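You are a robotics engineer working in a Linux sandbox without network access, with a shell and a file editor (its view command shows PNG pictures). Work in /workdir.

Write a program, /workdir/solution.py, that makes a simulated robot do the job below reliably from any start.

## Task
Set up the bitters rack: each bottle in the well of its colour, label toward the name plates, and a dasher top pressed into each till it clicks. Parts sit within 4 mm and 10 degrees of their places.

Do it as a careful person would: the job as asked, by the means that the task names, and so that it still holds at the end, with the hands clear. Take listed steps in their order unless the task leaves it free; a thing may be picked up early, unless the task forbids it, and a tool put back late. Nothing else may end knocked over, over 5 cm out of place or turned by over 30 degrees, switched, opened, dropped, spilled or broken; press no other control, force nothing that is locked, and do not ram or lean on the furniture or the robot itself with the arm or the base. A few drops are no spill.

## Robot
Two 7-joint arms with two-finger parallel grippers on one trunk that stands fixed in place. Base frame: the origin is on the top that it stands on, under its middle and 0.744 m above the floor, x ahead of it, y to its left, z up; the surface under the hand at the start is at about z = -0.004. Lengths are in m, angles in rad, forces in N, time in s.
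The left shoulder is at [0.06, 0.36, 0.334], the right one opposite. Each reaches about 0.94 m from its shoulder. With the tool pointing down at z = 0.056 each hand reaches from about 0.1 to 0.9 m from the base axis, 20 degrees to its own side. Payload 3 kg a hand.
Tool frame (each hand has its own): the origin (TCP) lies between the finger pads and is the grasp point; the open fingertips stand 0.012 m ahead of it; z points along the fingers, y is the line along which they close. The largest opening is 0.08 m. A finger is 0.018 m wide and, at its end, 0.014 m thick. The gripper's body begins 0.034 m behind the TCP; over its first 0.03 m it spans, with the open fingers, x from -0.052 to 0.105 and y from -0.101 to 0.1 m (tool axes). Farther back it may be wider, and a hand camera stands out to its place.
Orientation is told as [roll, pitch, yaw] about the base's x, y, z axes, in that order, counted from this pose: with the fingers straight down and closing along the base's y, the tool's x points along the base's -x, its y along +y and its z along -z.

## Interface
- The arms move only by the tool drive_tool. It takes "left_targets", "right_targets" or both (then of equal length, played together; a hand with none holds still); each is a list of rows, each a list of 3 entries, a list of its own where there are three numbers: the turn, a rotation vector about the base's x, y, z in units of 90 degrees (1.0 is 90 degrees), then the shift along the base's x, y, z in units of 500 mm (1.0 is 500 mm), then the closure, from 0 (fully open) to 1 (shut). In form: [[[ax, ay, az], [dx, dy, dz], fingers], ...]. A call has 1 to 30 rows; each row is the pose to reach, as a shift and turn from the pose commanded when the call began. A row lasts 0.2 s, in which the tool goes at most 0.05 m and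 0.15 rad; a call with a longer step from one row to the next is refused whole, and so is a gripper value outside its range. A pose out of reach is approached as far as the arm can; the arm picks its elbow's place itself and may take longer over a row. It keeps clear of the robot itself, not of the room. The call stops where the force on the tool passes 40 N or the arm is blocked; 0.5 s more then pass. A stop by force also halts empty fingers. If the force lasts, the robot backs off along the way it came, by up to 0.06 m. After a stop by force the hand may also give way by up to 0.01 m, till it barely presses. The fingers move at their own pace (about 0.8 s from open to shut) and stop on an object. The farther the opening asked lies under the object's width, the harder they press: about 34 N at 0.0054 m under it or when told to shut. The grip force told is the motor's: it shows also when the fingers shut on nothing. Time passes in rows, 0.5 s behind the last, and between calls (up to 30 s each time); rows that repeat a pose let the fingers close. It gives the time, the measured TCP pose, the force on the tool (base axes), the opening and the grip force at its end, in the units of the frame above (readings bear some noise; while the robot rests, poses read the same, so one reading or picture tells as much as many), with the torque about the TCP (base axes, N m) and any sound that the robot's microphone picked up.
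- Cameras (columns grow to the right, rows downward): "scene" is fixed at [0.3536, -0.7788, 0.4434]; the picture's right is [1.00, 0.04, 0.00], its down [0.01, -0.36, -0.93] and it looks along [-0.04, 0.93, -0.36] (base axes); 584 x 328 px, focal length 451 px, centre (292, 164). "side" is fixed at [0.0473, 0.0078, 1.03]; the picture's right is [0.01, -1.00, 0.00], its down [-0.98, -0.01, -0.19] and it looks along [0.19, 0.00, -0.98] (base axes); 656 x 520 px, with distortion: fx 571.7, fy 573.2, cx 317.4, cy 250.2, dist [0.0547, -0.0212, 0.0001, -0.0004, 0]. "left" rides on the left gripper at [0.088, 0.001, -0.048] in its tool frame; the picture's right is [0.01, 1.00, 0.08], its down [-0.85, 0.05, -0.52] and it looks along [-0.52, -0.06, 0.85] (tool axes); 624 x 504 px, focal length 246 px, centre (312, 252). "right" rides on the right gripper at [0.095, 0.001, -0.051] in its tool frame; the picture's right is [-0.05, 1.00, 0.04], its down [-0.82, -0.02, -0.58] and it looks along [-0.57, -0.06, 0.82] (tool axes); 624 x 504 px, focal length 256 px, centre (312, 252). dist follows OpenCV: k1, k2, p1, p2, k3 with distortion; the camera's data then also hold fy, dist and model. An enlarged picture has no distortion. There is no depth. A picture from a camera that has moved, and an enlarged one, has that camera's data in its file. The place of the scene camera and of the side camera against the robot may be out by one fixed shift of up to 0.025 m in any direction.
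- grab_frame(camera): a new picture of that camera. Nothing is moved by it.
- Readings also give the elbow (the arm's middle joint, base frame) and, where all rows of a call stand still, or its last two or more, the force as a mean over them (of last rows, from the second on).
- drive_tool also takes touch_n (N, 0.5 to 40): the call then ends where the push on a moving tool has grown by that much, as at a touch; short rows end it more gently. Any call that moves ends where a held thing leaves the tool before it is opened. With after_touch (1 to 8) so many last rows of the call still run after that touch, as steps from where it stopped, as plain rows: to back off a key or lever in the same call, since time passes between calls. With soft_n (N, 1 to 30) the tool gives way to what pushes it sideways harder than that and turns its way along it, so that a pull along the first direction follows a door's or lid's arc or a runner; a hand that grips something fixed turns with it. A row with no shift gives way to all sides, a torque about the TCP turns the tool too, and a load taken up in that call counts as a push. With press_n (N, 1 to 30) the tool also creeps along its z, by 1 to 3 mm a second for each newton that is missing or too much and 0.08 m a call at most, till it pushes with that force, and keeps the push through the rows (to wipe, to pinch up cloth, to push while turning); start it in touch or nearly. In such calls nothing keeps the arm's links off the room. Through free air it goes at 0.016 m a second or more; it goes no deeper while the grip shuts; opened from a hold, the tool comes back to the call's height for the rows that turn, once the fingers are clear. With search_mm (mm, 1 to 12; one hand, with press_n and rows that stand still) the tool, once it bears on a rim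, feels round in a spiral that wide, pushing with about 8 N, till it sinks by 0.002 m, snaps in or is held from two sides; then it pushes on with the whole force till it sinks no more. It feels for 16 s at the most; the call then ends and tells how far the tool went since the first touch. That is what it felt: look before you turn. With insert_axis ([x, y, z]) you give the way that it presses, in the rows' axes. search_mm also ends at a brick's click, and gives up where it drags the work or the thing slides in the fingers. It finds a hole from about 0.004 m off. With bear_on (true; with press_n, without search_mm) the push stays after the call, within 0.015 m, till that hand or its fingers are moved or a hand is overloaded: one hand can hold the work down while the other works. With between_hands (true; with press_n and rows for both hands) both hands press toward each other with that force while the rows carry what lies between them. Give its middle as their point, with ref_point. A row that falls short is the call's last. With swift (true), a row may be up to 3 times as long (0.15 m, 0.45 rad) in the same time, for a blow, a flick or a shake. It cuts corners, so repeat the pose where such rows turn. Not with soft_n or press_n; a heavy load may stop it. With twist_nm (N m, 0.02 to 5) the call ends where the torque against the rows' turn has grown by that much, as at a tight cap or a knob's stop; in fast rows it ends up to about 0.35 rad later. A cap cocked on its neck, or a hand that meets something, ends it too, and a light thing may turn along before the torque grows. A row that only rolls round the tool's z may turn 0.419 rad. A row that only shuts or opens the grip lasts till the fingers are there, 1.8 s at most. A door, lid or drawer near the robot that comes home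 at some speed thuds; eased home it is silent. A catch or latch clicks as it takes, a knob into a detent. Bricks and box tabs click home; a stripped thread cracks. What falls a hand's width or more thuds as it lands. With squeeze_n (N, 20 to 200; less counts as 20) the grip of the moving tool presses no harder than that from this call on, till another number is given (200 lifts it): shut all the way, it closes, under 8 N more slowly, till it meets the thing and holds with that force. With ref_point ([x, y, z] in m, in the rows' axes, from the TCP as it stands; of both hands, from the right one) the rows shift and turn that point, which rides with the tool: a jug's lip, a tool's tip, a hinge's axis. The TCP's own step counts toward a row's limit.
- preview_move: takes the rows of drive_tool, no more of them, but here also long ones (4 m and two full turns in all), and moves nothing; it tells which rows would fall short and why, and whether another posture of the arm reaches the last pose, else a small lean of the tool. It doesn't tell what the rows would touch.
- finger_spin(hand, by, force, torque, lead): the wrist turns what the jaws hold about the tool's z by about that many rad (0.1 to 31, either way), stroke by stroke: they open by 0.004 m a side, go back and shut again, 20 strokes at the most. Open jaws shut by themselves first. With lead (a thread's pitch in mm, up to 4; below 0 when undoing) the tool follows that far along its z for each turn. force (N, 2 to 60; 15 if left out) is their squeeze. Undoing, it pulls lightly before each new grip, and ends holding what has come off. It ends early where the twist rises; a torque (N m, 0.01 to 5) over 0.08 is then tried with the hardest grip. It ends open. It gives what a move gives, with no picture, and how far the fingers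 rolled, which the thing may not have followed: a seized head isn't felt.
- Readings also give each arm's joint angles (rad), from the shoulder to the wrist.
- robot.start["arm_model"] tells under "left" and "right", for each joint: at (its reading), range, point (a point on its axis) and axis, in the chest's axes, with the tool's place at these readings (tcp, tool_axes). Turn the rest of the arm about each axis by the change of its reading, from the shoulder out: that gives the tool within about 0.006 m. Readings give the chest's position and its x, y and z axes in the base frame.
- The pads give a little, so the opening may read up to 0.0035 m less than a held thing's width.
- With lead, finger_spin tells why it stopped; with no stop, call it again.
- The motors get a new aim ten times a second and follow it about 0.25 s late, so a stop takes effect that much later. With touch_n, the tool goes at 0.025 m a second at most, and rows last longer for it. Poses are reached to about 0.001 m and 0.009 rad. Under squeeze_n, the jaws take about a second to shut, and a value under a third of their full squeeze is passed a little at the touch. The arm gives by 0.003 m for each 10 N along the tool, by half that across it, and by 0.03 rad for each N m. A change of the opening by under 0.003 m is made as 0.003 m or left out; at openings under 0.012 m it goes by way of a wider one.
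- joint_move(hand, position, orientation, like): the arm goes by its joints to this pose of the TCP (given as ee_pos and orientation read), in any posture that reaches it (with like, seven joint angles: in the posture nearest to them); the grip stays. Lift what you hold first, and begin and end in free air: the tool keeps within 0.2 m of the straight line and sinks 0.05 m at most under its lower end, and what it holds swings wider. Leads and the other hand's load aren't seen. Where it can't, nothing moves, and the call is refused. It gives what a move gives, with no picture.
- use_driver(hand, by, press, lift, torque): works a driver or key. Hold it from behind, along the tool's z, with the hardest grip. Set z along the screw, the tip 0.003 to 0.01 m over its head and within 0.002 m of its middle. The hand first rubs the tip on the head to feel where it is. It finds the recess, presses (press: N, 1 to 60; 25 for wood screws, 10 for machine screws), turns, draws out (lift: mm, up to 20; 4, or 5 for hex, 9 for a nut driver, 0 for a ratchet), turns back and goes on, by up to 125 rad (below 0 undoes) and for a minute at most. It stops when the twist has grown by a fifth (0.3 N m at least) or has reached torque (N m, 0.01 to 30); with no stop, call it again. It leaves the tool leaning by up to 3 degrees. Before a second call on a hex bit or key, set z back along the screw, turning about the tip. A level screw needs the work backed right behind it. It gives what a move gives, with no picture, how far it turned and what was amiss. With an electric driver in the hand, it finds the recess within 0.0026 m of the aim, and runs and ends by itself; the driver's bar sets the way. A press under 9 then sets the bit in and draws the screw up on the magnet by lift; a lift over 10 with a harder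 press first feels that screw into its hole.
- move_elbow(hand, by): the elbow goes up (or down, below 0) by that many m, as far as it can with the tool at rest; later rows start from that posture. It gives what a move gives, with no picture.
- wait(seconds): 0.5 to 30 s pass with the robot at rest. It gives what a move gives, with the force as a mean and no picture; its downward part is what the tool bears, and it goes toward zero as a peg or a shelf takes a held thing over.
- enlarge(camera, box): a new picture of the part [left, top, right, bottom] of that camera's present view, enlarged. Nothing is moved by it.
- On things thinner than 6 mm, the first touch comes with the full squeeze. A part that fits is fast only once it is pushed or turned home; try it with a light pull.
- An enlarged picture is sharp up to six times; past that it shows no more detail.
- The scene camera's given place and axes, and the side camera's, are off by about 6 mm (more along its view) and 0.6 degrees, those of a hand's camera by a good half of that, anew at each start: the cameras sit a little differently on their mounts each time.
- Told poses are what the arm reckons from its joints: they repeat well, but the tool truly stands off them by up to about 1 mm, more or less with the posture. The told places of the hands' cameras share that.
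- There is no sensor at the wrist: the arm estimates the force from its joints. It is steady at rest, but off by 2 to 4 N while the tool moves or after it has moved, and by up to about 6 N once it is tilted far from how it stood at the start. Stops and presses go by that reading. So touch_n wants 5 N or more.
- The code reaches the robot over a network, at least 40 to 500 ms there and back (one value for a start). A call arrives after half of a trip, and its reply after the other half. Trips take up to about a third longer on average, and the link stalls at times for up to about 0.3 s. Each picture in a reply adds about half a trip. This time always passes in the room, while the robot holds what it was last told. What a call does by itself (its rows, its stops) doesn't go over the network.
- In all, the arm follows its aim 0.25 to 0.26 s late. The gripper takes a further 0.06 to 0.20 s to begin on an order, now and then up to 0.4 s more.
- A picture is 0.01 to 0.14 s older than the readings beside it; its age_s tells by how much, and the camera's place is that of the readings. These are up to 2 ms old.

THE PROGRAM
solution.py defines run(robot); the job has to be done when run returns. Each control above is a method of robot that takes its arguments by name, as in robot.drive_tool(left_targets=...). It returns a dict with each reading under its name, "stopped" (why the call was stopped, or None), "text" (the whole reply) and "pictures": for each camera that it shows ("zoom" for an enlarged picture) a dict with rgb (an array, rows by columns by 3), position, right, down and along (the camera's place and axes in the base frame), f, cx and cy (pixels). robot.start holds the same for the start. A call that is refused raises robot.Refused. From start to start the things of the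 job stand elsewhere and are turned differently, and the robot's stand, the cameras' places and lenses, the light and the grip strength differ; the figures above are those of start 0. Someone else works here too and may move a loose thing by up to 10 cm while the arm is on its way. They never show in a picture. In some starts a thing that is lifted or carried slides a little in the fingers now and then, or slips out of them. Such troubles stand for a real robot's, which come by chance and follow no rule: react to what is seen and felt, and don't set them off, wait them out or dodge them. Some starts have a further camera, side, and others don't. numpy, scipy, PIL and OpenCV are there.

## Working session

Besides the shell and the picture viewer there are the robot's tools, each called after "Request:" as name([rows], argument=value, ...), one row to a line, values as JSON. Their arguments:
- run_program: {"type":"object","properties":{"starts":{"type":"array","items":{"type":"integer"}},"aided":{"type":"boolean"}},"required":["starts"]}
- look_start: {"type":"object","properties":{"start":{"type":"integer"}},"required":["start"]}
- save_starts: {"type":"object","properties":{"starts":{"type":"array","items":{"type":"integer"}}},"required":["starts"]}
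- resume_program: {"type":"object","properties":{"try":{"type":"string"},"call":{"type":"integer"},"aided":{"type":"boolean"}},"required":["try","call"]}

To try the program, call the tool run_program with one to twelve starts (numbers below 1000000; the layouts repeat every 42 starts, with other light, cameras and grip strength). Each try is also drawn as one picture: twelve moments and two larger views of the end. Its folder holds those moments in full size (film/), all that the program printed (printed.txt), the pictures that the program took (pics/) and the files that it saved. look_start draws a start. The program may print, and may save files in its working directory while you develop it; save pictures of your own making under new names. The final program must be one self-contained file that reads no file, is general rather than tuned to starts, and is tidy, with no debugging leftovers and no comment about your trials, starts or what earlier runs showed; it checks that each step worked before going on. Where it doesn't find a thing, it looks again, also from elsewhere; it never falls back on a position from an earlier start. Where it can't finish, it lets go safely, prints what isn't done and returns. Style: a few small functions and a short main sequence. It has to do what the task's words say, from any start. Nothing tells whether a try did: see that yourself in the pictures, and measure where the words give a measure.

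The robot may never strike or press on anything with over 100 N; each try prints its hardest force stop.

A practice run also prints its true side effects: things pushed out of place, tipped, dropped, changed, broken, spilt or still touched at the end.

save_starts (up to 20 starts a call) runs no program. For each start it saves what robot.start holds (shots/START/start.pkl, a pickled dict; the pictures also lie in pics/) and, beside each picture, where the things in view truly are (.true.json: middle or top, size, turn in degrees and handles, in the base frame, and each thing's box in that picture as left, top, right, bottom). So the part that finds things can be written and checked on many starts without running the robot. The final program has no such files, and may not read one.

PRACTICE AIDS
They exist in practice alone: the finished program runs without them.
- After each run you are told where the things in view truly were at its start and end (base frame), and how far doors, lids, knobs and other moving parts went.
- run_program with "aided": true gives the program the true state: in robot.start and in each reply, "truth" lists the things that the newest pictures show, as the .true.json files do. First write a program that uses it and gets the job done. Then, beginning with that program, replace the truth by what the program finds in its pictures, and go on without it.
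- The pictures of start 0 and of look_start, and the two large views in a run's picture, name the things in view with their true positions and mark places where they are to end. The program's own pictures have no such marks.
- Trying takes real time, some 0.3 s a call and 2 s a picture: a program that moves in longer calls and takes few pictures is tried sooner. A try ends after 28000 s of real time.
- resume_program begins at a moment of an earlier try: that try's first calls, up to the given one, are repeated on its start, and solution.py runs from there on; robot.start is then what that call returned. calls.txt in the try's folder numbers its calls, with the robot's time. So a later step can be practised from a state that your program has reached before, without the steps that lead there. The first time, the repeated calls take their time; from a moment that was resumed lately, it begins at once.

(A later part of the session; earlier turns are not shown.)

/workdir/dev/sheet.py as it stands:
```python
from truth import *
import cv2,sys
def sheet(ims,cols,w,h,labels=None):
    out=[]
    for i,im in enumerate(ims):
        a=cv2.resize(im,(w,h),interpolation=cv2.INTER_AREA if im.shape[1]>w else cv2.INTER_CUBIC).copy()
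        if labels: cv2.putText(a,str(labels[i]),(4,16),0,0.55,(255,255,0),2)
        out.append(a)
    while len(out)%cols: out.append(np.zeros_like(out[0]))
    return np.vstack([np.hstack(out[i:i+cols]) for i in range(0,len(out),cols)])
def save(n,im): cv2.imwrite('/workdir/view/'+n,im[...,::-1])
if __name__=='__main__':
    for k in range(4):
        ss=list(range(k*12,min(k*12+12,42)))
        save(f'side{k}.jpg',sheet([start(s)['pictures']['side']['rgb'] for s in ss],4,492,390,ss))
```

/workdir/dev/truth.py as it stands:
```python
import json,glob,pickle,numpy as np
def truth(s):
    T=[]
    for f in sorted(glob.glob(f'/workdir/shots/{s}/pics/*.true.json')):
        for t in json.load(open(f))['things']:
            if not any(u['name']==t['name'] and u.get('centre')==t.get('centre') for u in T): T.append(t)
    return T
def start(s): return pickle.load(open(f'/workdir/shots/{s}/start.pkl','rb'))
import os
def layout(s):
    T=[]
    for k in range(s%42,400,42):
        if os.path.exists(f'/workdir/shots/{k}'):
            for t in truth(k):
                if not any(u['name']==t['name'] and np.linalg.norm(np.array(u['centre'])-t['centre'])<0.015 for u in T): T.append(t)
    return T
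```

```bash
cd /workdir && ls runs/005_start0 runs/005_start0/*/; cat runs/005_start0/calls.txt | cut -c1-200; grep -v -E "^(right_|left_|chest|time)" runs/005_start0/printed.txt | cut -c1-700 | sed -n 6,14p; cd dev; python3 -c "
from sheet import *
import glob
fs=sorted(glob.glob('../runs/005_start0/pics/*.png'))
print(fs)
ims=[cv2.imread(f)[...,::-1] for f in fs]
def pad(i):
    o=np.zeros((520,656,3),np.uint8); o[:i.shape[0],:i.shape[1]]=i; return o
ims=[pad(i) for i,f in zip(ims,fs) if '000_' not in f]
save('a.jpg',sheet(ims[:6],3,656,520)); save('b.jpg',sheet(ims[6:9]+ims[10:],3,656,520))
"
```

```text
runs/005_start0:
calls.txt
film
film.png
pics
printed.txt
solution.py

runs/005_start0/film/:
00_0s.png
01_0s.png
02_5s.png
03_5s.png
04_10s.png
05_10s.png
06_12s.png
07_12s.png
08_17s.png
09_17s.png
10_18s.png
11_18s.png

runs/005_start0/pics/:
000_left.json
000_left.png
000_right.json
000_right.png
000_scene.json
000_scene.png
000_side.json
000_side.png
001_zoom.json
001_zoom.png
002_zoom.json
002_zoom.png
003_zoom.json
003_zoom.png
004_zoom.json
004_zoom.png
007_left.json
007_left.png
010_left.json
010_left.png
011_zoom.json
011_zoom.png
012_zoom.json
012_zoom.png
014_zoom.json
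014_zoom.png
015_scene.json
015_scene.png
016_zoom.json
016_zoom.png
018_zoom.json
018_zoom.png
019_left.json
019_left.png
1 0.2 s enlarge
2 0.9 s enlarge
3 1.6 s enlarge
4 2.3 s enlarge
5 5.2 s drive_tool
6 5.7 s grab_frame
7 6.5 s preview_move
8 8.4 s drive_tool
9 8.9 s grab_frame
10 9.6 s enlarge
11 10.3 s enlarge
12 11.0 s enlarge
13 11.7 s grab_frame
14 12.4 s enlarge
15 16.0 s drive_tool
16 16.5 s enlarge
17 17.2 s grab_frame
1.13094162940979 ['stopped', 'text', 'time', 'left_ee_pos', 'left_orientation', 'left_contact_force', 'left_ft_torque', 'left_width', 'left_finger_force', 'left_joint angles', 'left_elbow', 'right_ee_pos', 'right_orientation', 'right_contact_force', 'right_ft_torque', 'right_width', 'right_finger_force', 'right_joint angles', 'right_elbow', "left joints allow a turn about the tool's z of", 'chest position', 'chest axes', 'truth', 'pictures'] []
left joints allow a turn about the tool's z of: [5.236, -2.269]
taken ['stopped', 'text', 'taken', 'truth', 'pictures']
{'stopped': None, 'text': 'left hand would fall short: row 2 (row 2: joint 2, 4 at its end (1 is at the shoulder); short by 0.234 m and 0.0 rad; no clear posture reaches the last pose from here)', 'left hand would fall short': 'row 2 (row 2: joint 2, 4 at its end (1 is at the shoulder); short by 0.234 m and 0.0 rad; no clear posture reaches the last pose from here)', 'truth': [{'name': 'bitters rack', 'centre': [0.403, -0.018, 0.015], 'size': [0.349, 0.1, 0.038], 'yaw': -103.0, 'tilt': 0, 'foot_top_z': [-0.004, 0.035]}, {'name': 'orange bitters bottle', 'centre': [0.324, 0.339, 0.048], 'size': [0.04, 0.04, 0.104], 'yaw': -173.0, 'tilt': 0, 'foot_top_z': [-0.004, 0.1]}, {'name': 'celery bitte
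0.7832038402557373 ['stopped', 'text', 'time', 'left_ee_pos', 'left_orientation', 'left_contact_force', 'left_ft_torque', 'left_width', 'left_finger_force', 'left_joint angles', 'left_elbow', 'right_ee_pos', 'right_orientation', 'right_contact_force', 'right_ft_torque', 'right_width', 'right_finger_force', 'right_joint angles', 'right_elbow', "left joints allow a turn about the tool's z of", 'chest position', 'chest axes', 'truth', 'pictures'] []
left joints allow a turn about the tool's z of: [4.538, -1.92]
0.586658239364624 [279, 149, 379, 249] 5.04 times; it has an f, cx and cy of its own {'position': array([0.2012, 0.1018, 0.1791]), 'right': array([-0.0126,  0.9971, -0.0751]), 'down': array([0.8523, 0.0501, 0.5207]), 'along': array([ 0.5229, -0.0574, -0.8505]), 'f': 1241.0, 'cx': 226.3, 'cy': 519.1, 'age_s': 0.023, 'rgb': (504, 624, 3)}
0.5941886901855469 [407, 296, 567, 456] 3.15 times; it has an f, cx and cy of its own {'position': array([0.2012, 0.1018, 0.1791]), 'right': array([-0.0127,  0.9971, -0.075 ]), 'down': array([0.8523, 0.0501, 0.5206]), 'along': array([ 0.5229, -0.0574, -0.8505]), 'f': 775.6, 'cx': -239.2, 'cy': -138.6, 'age_s': 0.033, 'rgb': (504, 624, 3)}
0.6045622825622559 [238, 282, 398, 442] 3.15 times; it has an f, cx and cy of its own {'position': array([0.2012, 0.1018, 0.1791]), 'right': array([-0.0126,  0.9971, -0.075 ]), 'down': array([0.8523, 0.05  , 0.5206]), 'along': array([ 0.5229, -0.0574, -0.8505]), 'f': 775.6, 'cx': 293.1, 'cy': -94.5, 'age_s': 0.049, 'rgb': (504, 624, 3)}
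['../runs/005_start0/pics/000_left.png', '../runs/005_start0/pics/000_right.png', '../runs/005_start0/pics/000_scene.png', '../runs/005_start0/pics/000_side.png', '../runs/005_start0/pics/001_zoom.png', '../runs/005_start0/pics/002_zoom.png', '../runs/005_start0/pics/003_zoom.png', '../runs/005_start0/pics/004_zoom.png', '../runs/005_start0/pics/007_left.png', '../runs/005_start0/pics/010_left.png', '../runs/005_start0/pics/011_zoom.png', '../runs/005_start0/pics/012_zoom.png', '../runs/005_start0/pics/014_zoom.png', '../runs/005_start0/pics/015_scene.png', '../runs/005_start0/pics/016_zoom.png', '../runs/005_start0/pics/018_zoom.png', '../runs/005_start0/pics/019_left.png']Traceback (most recent call last):
  File "<string>", line 9, in <module>
    ims=[pad(i) for i,f in zip(ims,fs) if '000_' not in f]
         ~~~^^^
  File "<string>", line 8, in pad
    o=np.zeros((520,656,3),np.uint8); o[:i.shape[0],:i.shape[1]]=i; return o
                                      ~^^^^^^^^^^^^^^^^^^^^^^^^^
ValueError: could not broadcast input array from shape (521,656,3) into shape (520,656,3)
```

View /workdir/view/a.jpg

```text
The path /workdir/view/a.jpg does not exist. Please provide a valid path.
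```

View /workdir/view/b.jpg

```text
The path /workdir/view/b.jpg does not exist. Please provide a valid path.
```

```bash
cd /workdir/dev; cat > show.py <<'E'
import sys,glob
from sheet import *
def fit(i,w,h):
    k=min(w/i.shape[1],h/i.shape[0]); a=cv2.resize(i,(int(i.shape[1]*k),int(i.shape[0]*k)),interpolation=cv2.INTER_AREA)
    o=np.zeros((h,w,3),np.uint8); o[:a.shape[0],:a.shape[1]]=a; return o
if __name__=='__main__':
    out,cols,w=sys.argv[1],int(sys.argv[2]),int(sys.argv[3]); fs=sys.argv[4:]
    h=int(w*504/624)
    save(out,sheet([fit(cv2.imread(f)[...,::-1],w,h) for f in fs],cols,w,h,[f.split('/')[-1][:-4] for f in fs]))
E
P=../runs/005_start0/pics; python3 show.py a.jpg 3 624 $P/00[1-7]*.png $P/010*.png;  python3 show.py b.jpg 3 624 $P/01[124689]*.png
```

```text
(no output)
```

View /workdir/view/a.jpg

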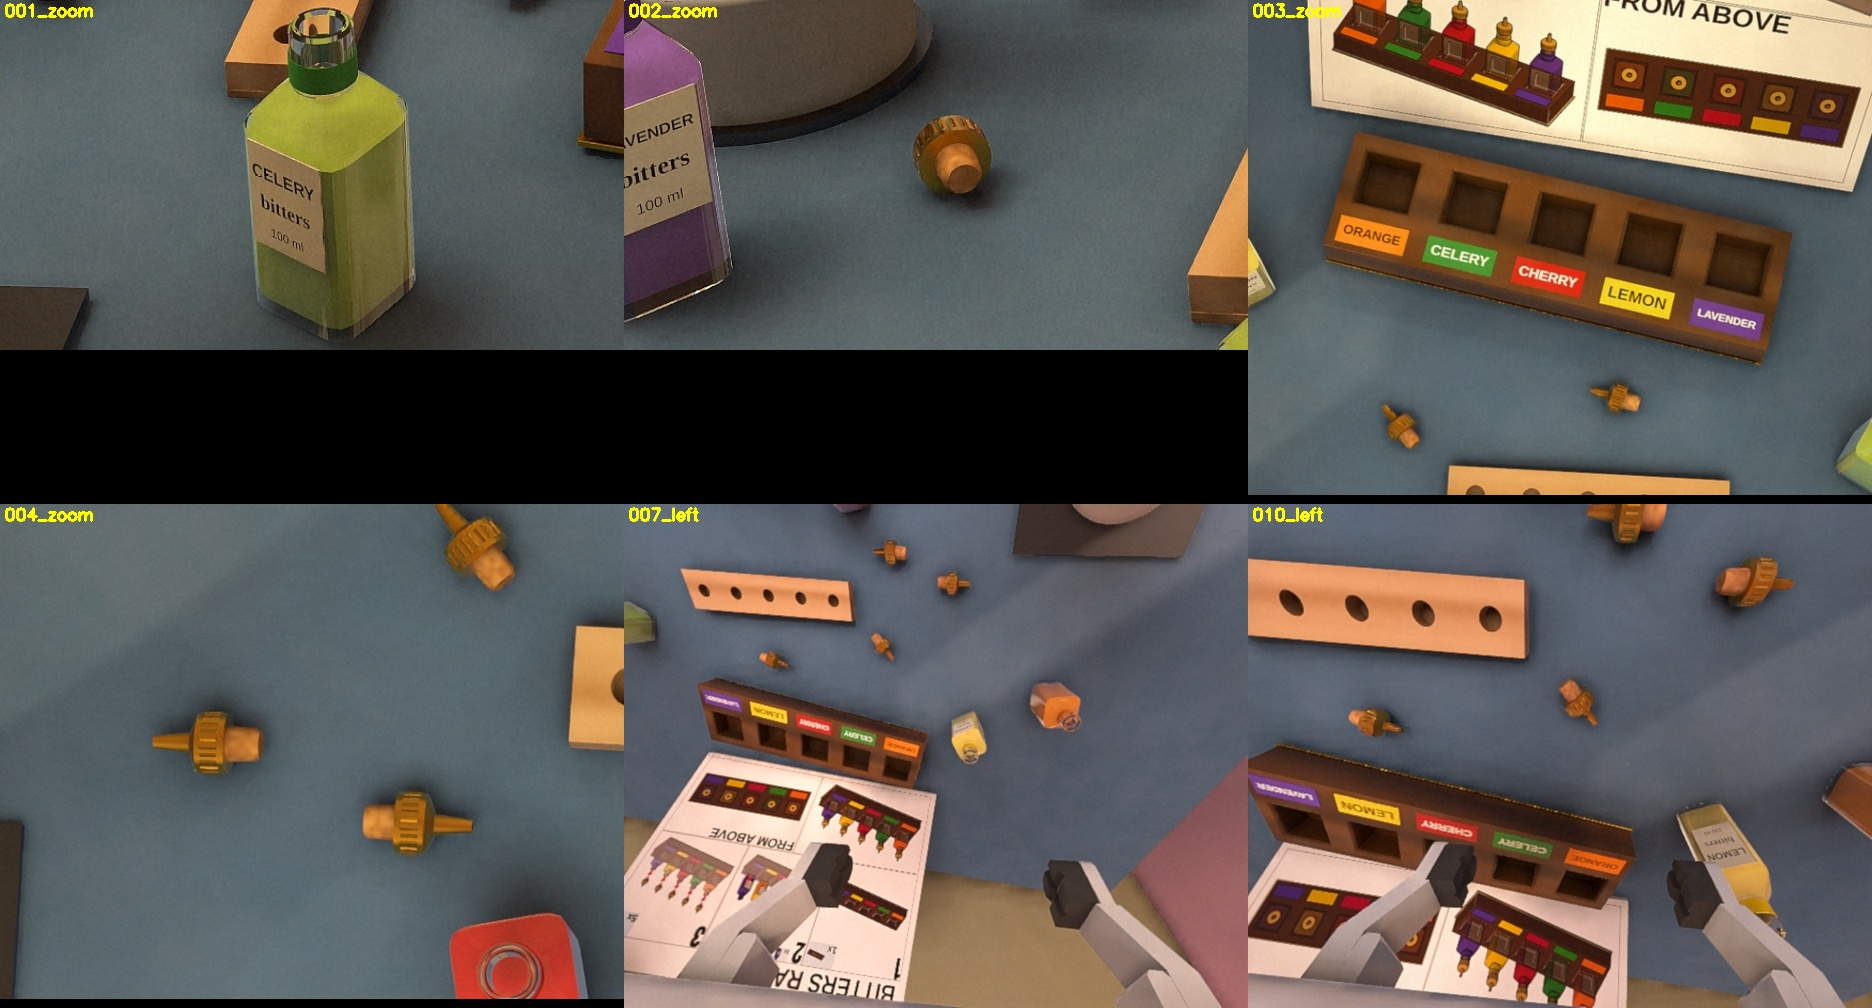

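View /workdir/view/b.jpg

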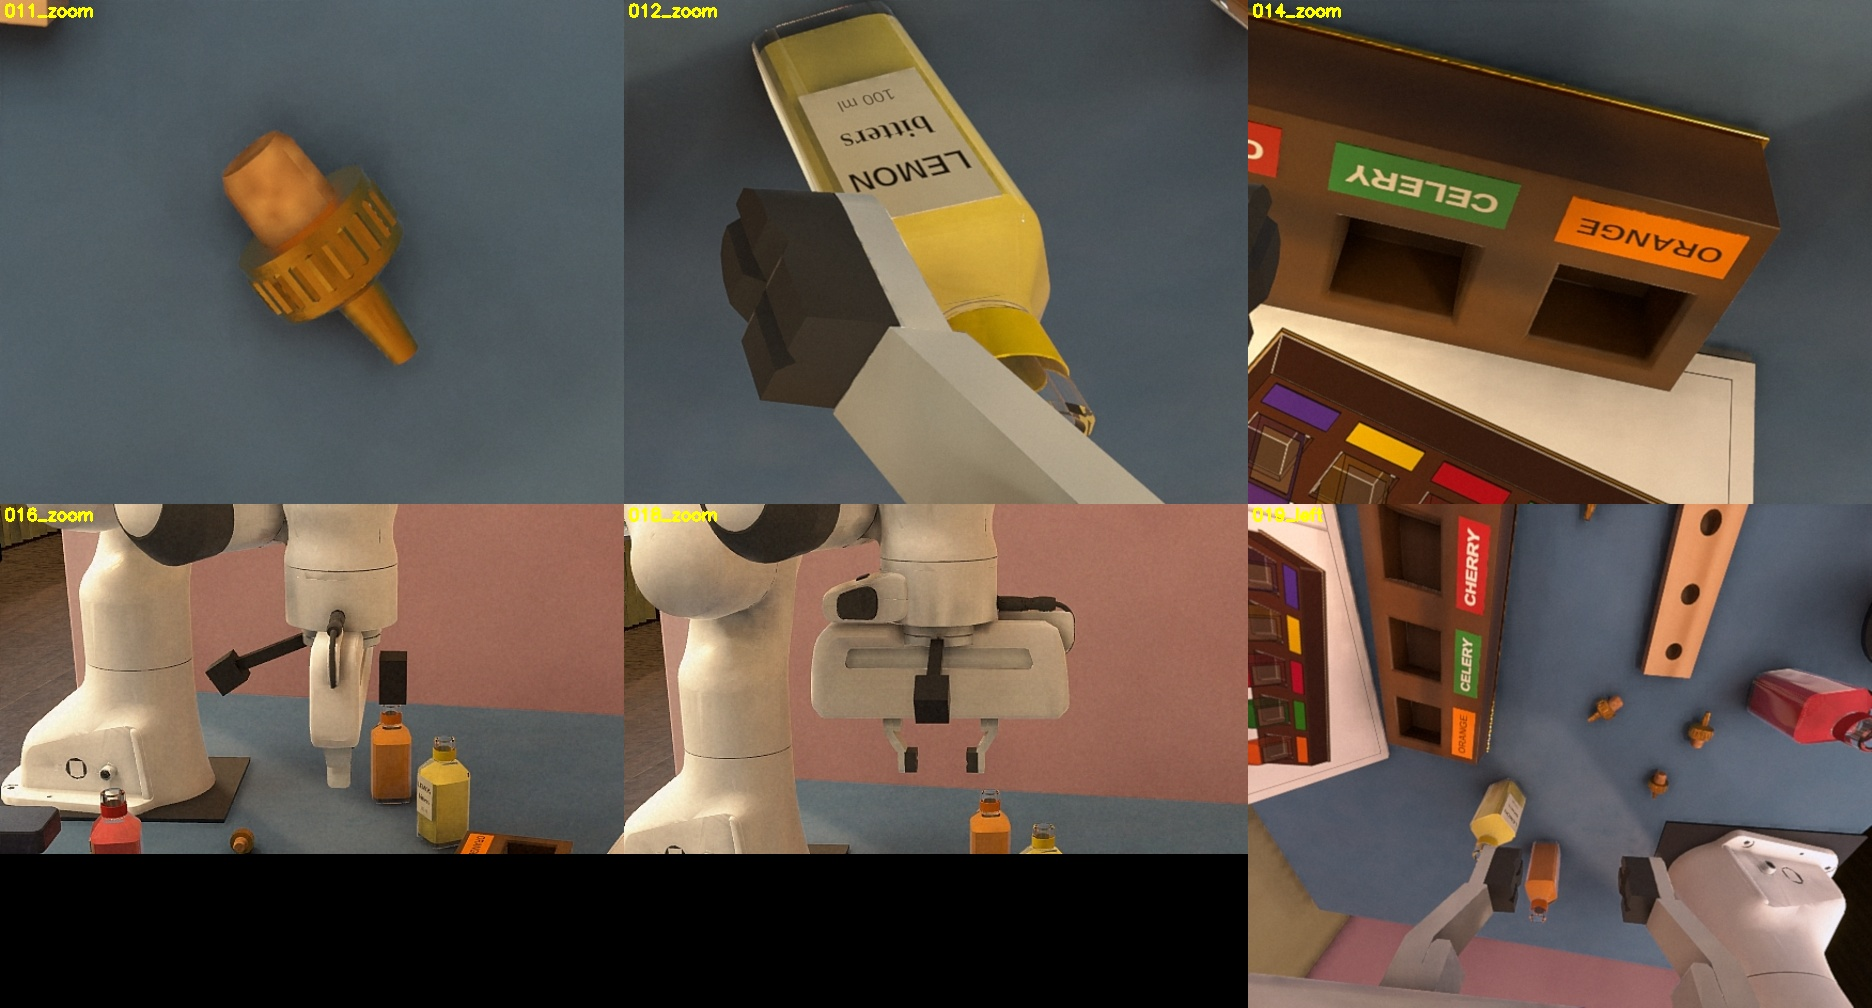

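```bash
cd /workdir/dev; cat > cam.py <<'E'
import json,cv2,numpy as np
def load(f):
    c=json.load(open(f.replace('.png','.json')))
    c={k:(np.array(v) if isinstance(v,list) else v) for k,v in c.items()}
    c['rgb']=cv2.imread(f)[...,::-1].copy(); return c
def proj(c,P):
    d=P-c['position']; z=d@c['along']
    return np.stack([c['cx']+c['f']*(d@c['right'])/z,c['cy']+c['f']*(d@c['down'])/z],-1)
def rect(c,o,ex,ey,xr,yr,res,grid=0.01,gain=1):
    xs=np.arange(xr[0],xr[1],res); ys=np.arange(yr[1],yr[0],-res)
    X,Y=np.meshgrid(xs,ys); uv=(proj(c,np.array(o)+X[...,None]*np.array(ex)+Y[...,None]*np.array(ey))-.5).astype(np.float32)
    im=np.clip(cv2.remap(c['rgb'],uv[...,0],uv[...,1],cv2.INTER_CUBIC)*float(gain),0,255).astype(np.uint8)
    if grid:
        for x in np.arange(np.ceil(xr[0]/grid),xr[1]/grid):
            u=int(round((x*grid-xr[0])/res))
            if x%2==0: cv2.putText(im,str(int(round(x*grid*1000))),(u-10,12),0,.38,(255,255,0),1)
            for y in np.arange(np.ceil(yr[0]/grid),yr[1]/grid):
                v=int(round((yr[1]-y*grid)/res)); cv2.circle(im,(u,v),1,(0,255,255),-1)
                cv2.putText(im,str(int(round(y*grid*1000))),(0,v+4),0,.38,(255,255,0),1)
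    return im
E
python3 -c "
from cam import *; from sheet import *
P='../runs/005_start0/pics/'
a=np.radians(-103); ex=[np.cos(a),np.sin(a),0]; ey=[-np.sin(a),np.cos(a),0]
A=rect(load(P+'003_zoom.png'),[.403,-.018,.034],ex,ey,(-.2,.2),(-.07,.07),.00025,gain=1.5)
B=rect(load(P+'016_zoom.png'),[.29,.1,.13],[1,0,0],[0,0,1],(-.12,.08),(-.03,.17),.0004,gain=1.3)
C=rect(load(P+'018_zoom.png'),[.29,.1,.2],[1,0,0],[0,0,1],(-.12,.12),(-.03,.17),.0004,gain=1.3)
D=rect(load(P+'001_zoom.png'),[.239,-.256,-.004],[.977,.214,0],[0,0,1],(-.06,.065),(-.01,.115),.00025,gain=1.3)
E=np.hstack([B[:500],C[:500],D[:500]])[:,:1600]
save('a.png',np.vstack([A[:,:1600],E]))
"
```

```text
(no output)
```

View /workdir/view/a.png

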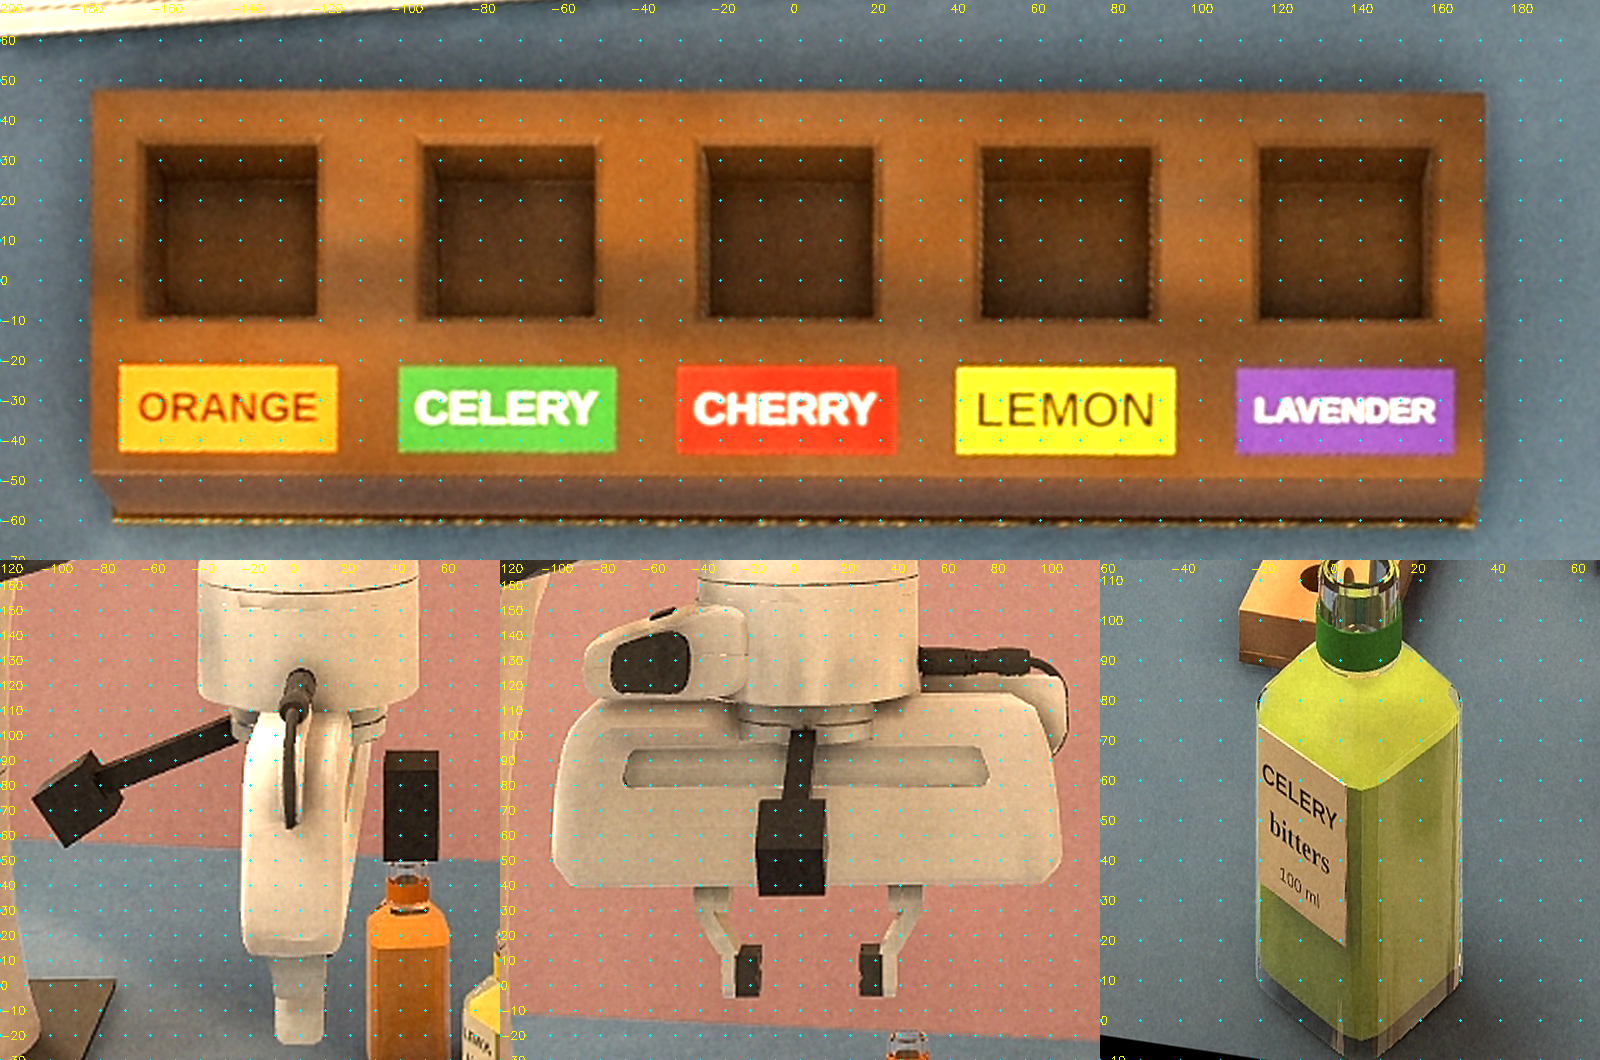

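```bash
cd /workdir
cat > dev/kin.py <<'E'
import numpy as np, time
from scipy.spatial.transform import Rotation as Rot
DOWN=np.diag([-1.,1,-1]); UP=np.array([0,0,1.])
def turn(v): return Rot.from_rotvec(v).as_matrix()
def frame(p=(0,0,0),R=np.eye(3)):
    T=np.eye(4); T[:3,:3]=R; T[:3,3]=p; return T
class Arm:
    def __init__(s,robot,name):
        s.robot,s.name=robot,name; m=robot.start['arm_model'][name]; c=np.array(robot.start['chest position'])
        s.at=np.array(m['at']); s.lo,s.hi=np.array(m['range']).T; s.pt=np.array(m['point'])+c; s.ax=np.array(m['axis']); s.ax/=np.linalg.norm(s.ax,axis=1)[:,None]
        s.T0=frame(np.array(m['tcp'])+c,Rot.from_matrix(np.array(m['tool_axes']).T).as_matrix()); s.S=dict(robot.start); s.g=0
    def fk(s,q):
        q=np.atleast_2d(q); T=np.tile(np.eye(4),(len(q),1,1)); P=[];A=[]
        for j in range(7):
            P.append(T[:,:3,:3]@s.pt[j]+T[:,:3,3]); A.append(T[:,:3,:3]@s.ax[j])
            E=np.tile(np.eye(4),(len(q),1,1)); E[:,:3,:3]=turn((q[:,j]-s.at[j])[:,None]*s.ax[j]); E[:,:3,3]=s.pt[j]-E[:,:3,:3]@s.pt[j]; T=T@E
        return T@s.T0,np.stack(P,1),np.stack(A,1)
    def ik(s,G,q):
        q=np.array(q,float); mid=(s.lo+s.hi)/2; half=(s.hi-s.lo)/2
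        for it in range(80):
            T,P,A=s.fk(q); e=np.concatenate([G[...,:3,3]-T[:,:3,3],.3*Rot.from_matrix(G[...,:3,:3]@T[:,:3,:3].transpose(0,2,1)).as_rotvec()],1)
            J=np.concatenate([np.cross(A,T[:,None,:3,3]-P),.3*A],2).transpose(0,2,1)
            Jp=J.transpose(0,2,1)@np.linalg.inv(J@J.transpose(0,2,1)+1e-4*np.eye(6))
            n=-.3*((q-mid)/half)**5*(it<65)
            d=(Jp@(e[...,None]-J@n[...,None]))[...,0]+n
            q=np.clip(q+d/np.maximum(1,abs(d).max(1,keepdims=True)/.4),s.lo+.05,s.hi-.05)
        return q,np.linalg.norm(e,axis=1)<1e-3
    @property
    def q(s): return np.array(s.S[s.name+'_joint angles'])
    @property
    def pose(s): return frame(s.S[s.name+'_ee_pos'],Rot.from_euler('xyz',s.S[s.name+'_orientation']).as_matrix()@DOWN)
    def note(s,tag,r):
        s.S.update(r); n=s.name
        known=('stopped','text','time','truth','pictures','chest')
        extra={k:v for k,v in r.items() if not k.startswith(known+('left_','right_','left joints','right joints'))}
        F=s.fk(s.q)[0][0]
        print(tag,'t',r.get('time'),r['stopped'],r[n+'_ee_pos'],r[n+'_orientation'],'F',r[n+'_contact_force'],'w',r[n+'_width'],r[n+'_finger_force'],'q',r[n+'_joint angles'],'fkerr',np.round((F-s.pose)[:3,3]*1000,1),extra)
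        return r
    def jm(s,G):
        seeds=np.vstack([s.q,np.random.default_rng(0).uniform(s.lo*.6,s.hi*.6,(30,7))]); seeds[1:,3]=2
        q,ok=s.ik(G,seeds); q=q[ok]; q=q[np.argmin(abs(q-s.q).max(1)+3*(abs(q-(s.lo+s.hi)/2)/((s.hi-s.lo)/2)).max(1)**4)]
        print('  want',q.round(3))
        return s.note('jm',s.robot.joint_move(hand=s.name,position=G[:3,3].tolist(),orientation=Rot.from_matrix(G[:3,:3]@DOWN).as_euler('xyz').tolist(),like=q.tolist()))
    def mv(s,G=None,g=None,step=.03,n=1,tag='mv',**k):
        if g is not None: s.g=g
        P=s.pose; G=P if G is None else G; d=(G-P)[:3,3]; w=Rot.from_matrix(G[:3,:3]@P[:3,:3].T).as_rotvec()
        n=max(n,int(max(np.linalg.norm(d)/step,np.linalg.norm(w)/.14))+1)
        rows=[[list(w*(i/n)/(np.pi/2)),list(d*(i/n)/.5),s.g] for i in range(1,n+1)]
        return s.note(tag,s.robot.drive_tool(**{s.name+'_targets':rows},**k))
    def zoom(s,P,half,cam=None):
        if cam: c=s.robot.start['pictures'][cam]; Q=np.array(P)
        else:
            cam=s.name; c=s.robot.start['pictures'][cam]; S=s.S; s.S=s.robot.start; T0=s.pose; s.S=S
            Q=(T0@np.linalg.inv(s.pose)@np.append(P,1))[:3]
        d=Q-c['position']; z=d@c['along']; u=c['cx']+c['f']*(d@c['right'])/z; v=c['cy']+c['f']*(d@c['down'])/z
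        H,W=c['rgb'].shape[:2]; u=np.clip(u,half,W-half); v=np.clip(v,half,H-half)
        r=s.robot.enlarge(camera=cam,box=[int(u-half),int(v-half),int(u+half),int(v+half)])
        print('   truth',[(t['name'][:8],t['centre'],t['yaw'],t['tilt']) for t in r['truth'] if np.linalg.norm(np.array(t['centre'])-P)<.09])
def up(G,h): return frame([0,0,h])@G
E
cat dev/kin.py > solution.py; cat >> solution.py <<'E'
def run(robot):
    L=Arm(robot,'left'); z0=-.004
    rack=frame([.403,-.018,z0],turn(UP*np.radians(-103)))
    for xy,yaw,k,ty in (([.377,.228],-62,1,0.3),([.324,.339],-173,-2,-.6)):
        B=frame(xy+[z0],turn(UP*np.radians(yaw)))
        G=frame(xy+[z0+.099],turn(UP*ty)@DOWN); grip=np.linalg.inv(B)@G
        L.jm(up(G,.25)); L.mv(up(G,.05),.4); L.mv(G); L.mv(g=1,tag='close'); L.mv(up(G,.06)); L.zoom(L.pose[:3,3]-UP*.04,110)
        W=rack@frame([.0698*k,.0124,0.0])@grip
        L.mv(up(G,.13)); L.jm(up(W,.13)); L.mv(up(W,.05)); robot.grab_frame(camera='left'); L.zoom(L.pose[:3,3]-UP*.04,110)
        L.mv(up(W,-.002),step=.005,touch_n=8,tag='lower'); L.mv(g=.4,tag='open'); L.mv(up(W,.06)); L.zoom(W[:3,3],60); L.mv(up(W,.2))
    neck=(rack@[.0698,.0124,0,1])[:3]
    for (xy,yaw),k,mode in ((([.262,.102],40),1,0),(([.285,-.062],73),-2,1)):
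        neck=(rack@[.0698*k,.0124,0,1])[:3]
        a=turn(UP*np.radians(yaw))[:,0]; O=frame(xy+[.007],np.array([UP,np.cross(a,UP),a]).T)
        th=np.radians(40); R=turn([0,np.pi/2-th,0])@np.diag([1.,-1,-1])
        grip=frame([.006,0,-.001],R); G=O@grip
        L.jm(up(G,.2)); L.mv(up(G,.04),.45); L.zoom(O[:3,3],60); L.mv(G,step=.005,touch_n=6); L.mv(g=1,tag='close'); L.zoom(O[:3,3],30,'scene'); L.mv(up(G,.2)); L.zoom(L.pose[:3,3],70)
        P=frame(neck+[0,0,.112+.019],turn(UP*np.radians(167)))@grip
        L.jm(up(P,.08)); L.mv(up(P,.008)); L.zoom(L.pose[:3,3]-UP*.01,80); L.zoom(L.pose[:3,3],28,'scene')
        L.mv(up(P,-.02),step=.002,touch_n=6,tag='touch');  L.zoom(L.pose[:3,3]-UP*.01,80)
        if mode==0:
            L.mv(n=3,press_n=28,search_mm=4,insert_axis=[0,0,-1],tag='search'); L.zoom(L.pose[:3,3]-UP*.01,80); L.zoom(L.pose[:3,3],28,'scene')
        Q=L.pose
        L.mv(g=.45,tag='open'); L.mv(L.pose@frame([0,0,-.04])); L.zoom(Q[:3,3],60); L.mv(up(L.pose,.06))
        V=frame(neck+[0,0,.17],DOWN); L.jm(up(V,.03)); L.mv(V,g=1); L.mv(up(V,-.04),step=.002,touch_n=6,tag='touch2')
        for i in range(5): L.mv(up(L.pose,-.006),step=.001,touch_n=8,tag='push')
        L.mv(up(V,.03)); L.mv(g=0); L.zoom(Q[:3,3],45)
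E
```

```text
(no output)
```

Request:
run_program(starts=[0], aided=true)

```text
start 0: the program crashed; ended at 69 s after 41 calls; force stops 0; side effects: dasher is still touched; picture: runs/006_start0/film.png
truly, at the start (base frame, m): bitters rack middle [0.403, -0.018, 0.015], turned -103.0 degrees; orange bitters bottle middle [0.324, 0.339, 0.048], turned -173.0 degrees; celery bitters bottle middle [0.239, -0.256, 0.048], turned -32.0 degrees; cherry bitters bottle middle [0.1, 0.078, 0.048], turned -80.0 degrees; lemon bitters bottle middle [0.377, 0.228, 0.048], turned -62.0 degrees; lavender bitters bottle middle [0.012, -0.129, 0.048], turned 47.0 degrees; dasher top middle [0.262, 0.102, 0.007], turned 40.0 degrees; dasher top middle [0.187, 0.195, 0.007], turned 89.0 degrees; dasher top middle [0.159, 0.118, 0.007], turned -92.0 degrees; dasher top middle [0.087, -0.072, 0.007], turned -158.0 degrees; dasher top middle [0.285, -0.062, 0.007], turned 73.0 degrees; leaflet middle [0.59, -0.052, 0.134], turned -99.0 degrees
truly, at the end (base frame, m): bitters rack middle [0.403, -0.018, 0.015], turned -103.0 degrees; orange bitters bottle middle [0.324, 0.339, 0.048], turned -173.0 degrees; celery bitters bottle middle [0.239, -0.256, 0.048], turned -32.0 degrees; cherry bitters bottle middle [0.1, 0.078, 0.048], turned -80.0 degrees; lemon bitters bottle middle [0.399, -0.089, 0.061], turned -103.0 degrees; lavender bitters bottle middle [0.012, -0.129, 0.048], turned 47.0 degrees; dasher top middle [0.261, 0.101, 0.207], turned 42.0 degrees; dasher top middle [0.187, 0.195, 0.007], turned 89.0 degrees; dasher top middle [0.159, 0.118, 0.007], turned -92.0 degrees; dasher top middle [0.087, -0.072, 0.007], turned -158.0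 degrees; dasher top middle [0.285, -0.062, 0.007], turned 73.0 degrees; dasher block middle [0.204, -0.042, 0.004], turned -93.0 degrees; leaflet middle [0.59, -0.052, 0.134], turned -99.0 degrees
551] [-0.001, 0.002, 0.621] F [-0.4, -1.0, 0.8] w 0.0483 0.0 q [-1.04, -0.859, 1.637, 2.449, 1.108, 1.007, 0.436] fkerr [-0.3  0.5 -0.1] {}
   truth []
mv t 55.5 None [0.4467, 0.1148, 0.2947] [-0.002, 0.002, 0.623] F [0.3, 1.3, 0.4] w 0.0483 0.0 q [-0.86, -0.88, 1.246, 2.353, 0.866, 1.293, 0.536] fkerr [ 0.  -0.2 -0.2] {}
  want [-0.625 -0.871  1.172  2.737  1.244  1.704  0.438]
jm t 57.4 None [0.2608, 0.1014, 0.213] [-0.007, 0.693, 0.697] F [1.4, -1.8, 1.6] w 0.0483 0.0 q [-0.574, -0.808, 1.136, 2.747, 1.218, 1.634, 0.457] fkerr [-0.1 -0.  -0.2] {}
mv t 59.7 None [0.261, 0.1012, 0.0531] [0.002, 0.708, 0.697] F [0.4, -1.4, 2.0] w 0.0441 0.2 q [-1.157, -0.719, 1.916, 2.684, 1.527, 1.381, 0.162] fkerr [ 0.8 -0.3  0.3] {}
   truth [('dasher t', [0.262, 0.102, 0.007], 40.0, 91)]
mv t 63.2 None [0.2618, 0.1019, 0.0134] [0.005, 0.695, 0.698] F [0.5, -2.8, 1.5] w 0.0441 0.1 q [-1.267, -0.815, 2.072, 2.637, 1.628, 1.382, 0.103] fkerr [ 0.3  0.1 -0.2] {}
close t 64.8 None [0.2618, 0.1018, 0.0134] [0.005, 0.695, 0.698] F [0.6, -2.9, 1.4] w 0.0205 34.6 q [-1.265, -0.815, 2.072, 2.637, 1.628, 1.382, 0.103] fkerr [-0.2 -0.2 -0.2] {}
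   truth [('dasher t', [0.262, 0.102, 0.007], 31.0, 91)]
mv t 67.9 None [0.2611, 0.101, 0.2134] [0.0, 0.7, 0.698] F [0.1, -1.1, 1.4] w 0.0205 34.0 q [-0.559, -0.768, 1.122, 2.744, 1.199, 1.607, 0.468] fkerr [-0.1 -0.1 -0.3] {}
   truth [('dasher t', [0.261, 0.101, 0.207], 42.0, 92)]
  want [-0.654 -1.09   1.871  2.372  1.388  0.158  0.03 ]
Traceback (most recent call last):
  File "solution.py", line 78, in run
    L.jm(up(P,.08)); L.mv(up(P,.008)); L.zoom(L.pose[:3,3]-UP*.01,80); L.zoom(L.pose[:3,3],28,'scene')
    ~~~~^^^^^^^^^^^
  File "solution.py", line 43, in jm
    return s.note('jm',s.robot.joint_move(hand=s.name,position=G[:3,3].tolist(),orientation=Rot.from_matrix(G[:3,:3]@DOWN).as_euler('xyz').tolist(),like=q.tolist()))
                       ~~~~~~~~~~~~~~~~~~^^^^^^^^^^^^^^^^^^^^^^^^^^^^^^^^^^^^^^^^^^^^^^^^^^^^^^^^^^^^^^^^^^^^^^^^^^^^^^^^^^^^^^^^^^^^^^^^^^^^^^^^^^^^^^^^^^^^^^^^^^^
Refused: it found no way there; nothing moved
```

```bash
cd /workdir && head -36 runs/006_start0/printed.txt | cut -c1-230; cd dev; P=../runs/006_start0/pics; python3 show.py a.jpg 4 490 $(ls $P/*.png | grep -v /000)
```

```text
  want [ 0.428 -0.66  -0.03   2.653 -0.02   1.149  0.712]
jm t 2.2 None [0.3769, 0.2281, 0.345] [-0.005, -0.006, 0.3] F [-1.0, 0.6, 1.0] w 0.0802 0.1 q [0.405, -0.667, -0.009, 2.658, -0.005, 1.141, 0.7] fkerr [ 0.  -0.4  0.6] {}
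mv t 4.6 None [0.3768, 0.2279, 0.1454] [0.002, 0.007, 0.297] F [-1.3, -0.3, 1.0] w 0.0479 0.1 q [0.391, -0.218, 0.005, 2.901, 0.009, 0.464, 0.684] fkerr [-0.4 -0.  -0.5] {}
mv t 6.0 None [0.3775, 0.2279, 0.0945] [0.0, 0.002, 0.307] F [-0.6, 0.8, 2.0] w 0.0479 0.0 q [0.384, -0.016, 0.01, 2.897, 0.0, 0.262, 0.702] fkerr [-0.2  0.3 -0.3] {}
close t 7.8 None [0.3774, 0.2278, 0.0946] [0.0, 0.0, 0.305] F [-0.5, 1.3, 2.1] w 0.0198 33.5 q [0.384, -0.017, 0.01, 2.897, 0.002, 0.26, 0.7] fkerr [0.5 0.2 0.1] {}
mv t 9.5 None [0.3764, 0.2283, 0.1547] [0.002, 0.0, 0.299] F [-1.2, -0.2, -1.5] w 0.0198 33.7 q [0.382, -0.257, 0.014, 2.902, 0.005, 0.497, 0.689] fkerr [0.  0.2 0.4] {}
   truth [('lemon bi', [0.376, 0.228, 0.109], -62.0, 0)]
mv t 11.8 None [0.3771, 0.228, 0.2254] [0.002, 0.002, 0.299] F [-0.4, -0.4, -0.2] w 0.0198 33.9 q [0.408, -0.468, -0.016, 2.847, -0.01, 0.764, 0.7] fkerr [ 0.2  0.3 -0.2] {}
  want [ 0.939  0.174 -0.016  2.139  0.004  0.829  0.505]
jm t 14.9 None [0.3995, -0.0879, 0.2256] [0.0, -0.004, -0.412] F [0.1, 0.3, -0.9] w 0.0198 33.6 q [0.932, 0.171, -0.01, 2.143, 0.0, 0.824, 0.511] fkerr [ 0.3 -0.1 -0.2] {}
mv t 17.3 None [0.3996, -0.0899, 0.1444] [0.002, 0.0, -0.42] F [-0.1, 1.0, -1.5] w 0.0198 34.3 q [0.923, 0.321, 0.002, 2.171, -0.003, 0.649, 0.506] fkerr [-0.1 -0.4  0.4] {}
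   truth [('lemon bi', [0.399, -0.089, 0.098], -103.0, 0)]
lower t 21.6 stopped in row 10 (left hand): the force on the tool changed by as much as was asked; the commanded pose now lies on the row's line, as far along as the tool got [0.3996, -0.0892, 0.1079] [0.002, 0.0, -0.42] F [-1.1, 
open t 23.1 None [0.3991, -0.0891, 0.1079] [-0.002, 0.004, -0.416] F [-0.2, -1.0, 0.6] w 0.0475 0.1 q [0.916, 0.396, 0.007, 2.173, 0.0, 0.574, 0.508] fkerr [ 0.4 -0.   0.5] {}
mv t 24.5 None [0.3994, -0.0879, 0.1552] [0.0, 0.004, -0.416] F [-0.6, -0.9, 0.3] w 0.0475 0.1 q [0.911, 0.297, 0.01, 2.175, -0.002, 0.672, 0.508] fkerr [ 0.4  0.5 -0.5] {}
   truth [('lemon bi', [0.399, -0.089, 0.061], -103.0, 0)]
mv t 27.1 None [0.3993, -0.0889, 0.2951] [-0.002, 0.0, -0.415] F [-1.1, -0.3, 0.8] w 0.0475 0.0 q [0.895, 0.08, 0.028, 2.068, -0.002, 0.991, 0.51] fkerr [ 0.4  0.3 -0.1] {}
  want [ 0.281 -0.987 -0.172  2.824 -0.149  1.301 -0.375]
jm t 30.0 None [0.3238, 0.3391, 0.3453] [-0.004, 0.002, -0.596] F [0.8, -1.5, 2.3] w 0.0475 0.1 q [0.272, -0.984, -0.166, 2.822, -0.14, 1.302, -0.377] fkerr [ 0.1 -0.1 -0.1] {}
mv t 33.5 None [0.3245, 0.3394, 0.1667] [0.006, -0.002, -0.604] F [-0.6, -1.0, 1.4] w 0.0475 0.1 q [-0.803, -1.14, 1.229, 3.033, 1.185, 1.173, -1.295] fkerr [-0.4  0.4 -0.3] {'left hand out of reach, approached as far as the arm c
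mv t 34.6 None [0.3245, 0.3393, 0.1667] [0.006, -0.002, -0.604] F [-0.6, -1.1, 1.4] w 0.0475 0.1 q [-0.801, -1.14, 1.229, 3.033, 1.185, 1.173, -1.295] fkerr [-0.5  0.  -0.3] {'left hand out of reach, approached as far as the arm c
close t 36.5 None [0.3245, 0.3393, 0.1667] [0.006, -0.002, -0.604] F [-0.6, -1.1, 1.3] w 0.0 22.6 q [-0.801, -1.14, 1.229, 3.033, 1.185, 1.173, -1.295] fkerr [-0.5  0.  -0.3] {}
mv t 37.7 None [0.3245, 0.3393, 0.1667] [0.006, -0.002, -0.604] F [-0.6, -1.1, 1.4] w 0.0 22.2 q [-0.801, -1.14, 1.229, 3.033, 1.185, 1.173, -1.295] fkerr [-0.5  0.  -0.3] {'left hand out of reach, approached as far as the arm can
   truth [('orange b', [0.324, 0.339, 0.048], -173.0, 0)]
mv t 39.8 None [0.3234, 0.3388, 0.2252] [0.002, 0.0, -0.604] F [-0.4, -1.0, 0.3] w 0.0 23.0 q [-0.768, -1.243, 0.995, 2.988, 0.958, 1.326, -1.239] fkerr [ 0.3 -0.1  0.3] {}
  want [-0.921 -0.856  1.42   2.423  0.965  1.138  0.5  ]
jm t 43.3 None [0.4466, 0.1154, 0.2249] [0.0, 0.002, 0.623] F [-0.2, 0.0, 0.8] w 0.0 22.8 q [-0.927, -0.874, 1.421, 2.421, 0.981, 1.154, 0.49] fkerr [-0.1 -0.  -0.2] {}
mv t 44.9 None [0.4467, 0.1151, 0.1446] [0.0, 0.002, 0.623] F [0.7, 0.4, 1.3] w 0.0 22.8 q [-1.063, -0.869, 1.672, 2.445, 1.136, 0.998, 0.424] fkerr [-0.3  0.1 -0.3] {}
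   truth []
lower t 49.5 None [0.4463, 0.1155, 0.0938] [-0.002, 0.002, 0.623] F [0.3, 0.3, 1.5] w 0.0 22.4 q [-1.169, -0.894, 1.841, 2.431, 1.25, 0.915, 0.368] fkerr [-0.4 -0.1 -0. ] {}
open t 51.2 None [0.446, 0.1151, 0.0939] [0.002, -0.011, 0.623] F [0.3, 0.4, 0.7] w 0.0483 0.1 q [-1.162, -0.899, 1.841, 2.433, 1.25, 0.908, 0.375] fkerr [-0.4  0.1 -0.2] {}
mv t 52.8 None [0.4466, 0.1157, 0.1551] [-0.001, 0.002, 0.621] F [-0.4, -1.0, 0.8] w 0.0483 0.0 q [-1.04, -0.859, 1.637, 2.449, 1.108, 1.007, 0.436] fkerr [-0.3  0.5 -0.1] {}
   truth []
mv t 55.5 None [0.4467, 0.1148, 0.2947] [-0.002, 0.002, 0.623] F [0.3, 1.3, 0.4] w 0.0483 0.0 q [-0.86, -0.88, 1.246, 2.353, 0.866, 1.293, 0.536] fkerr [ 0.  -0.2 -0.2] {}
  want [-0.625 -0.871  1.172  2.737  1.244  1.704  0.438]
jm t 57.4 None [0.2608, 0.1014, 0.213] [-0.007, 0.693, 0.697] F [1.4, -1.8, 1.6] w 0.0483 0.0 q [-0.574, -0.808, 1.136, 2.747, 1.218, 1.634, 0.457] fkerr [-0.1 -0.  -0.2] {}
```

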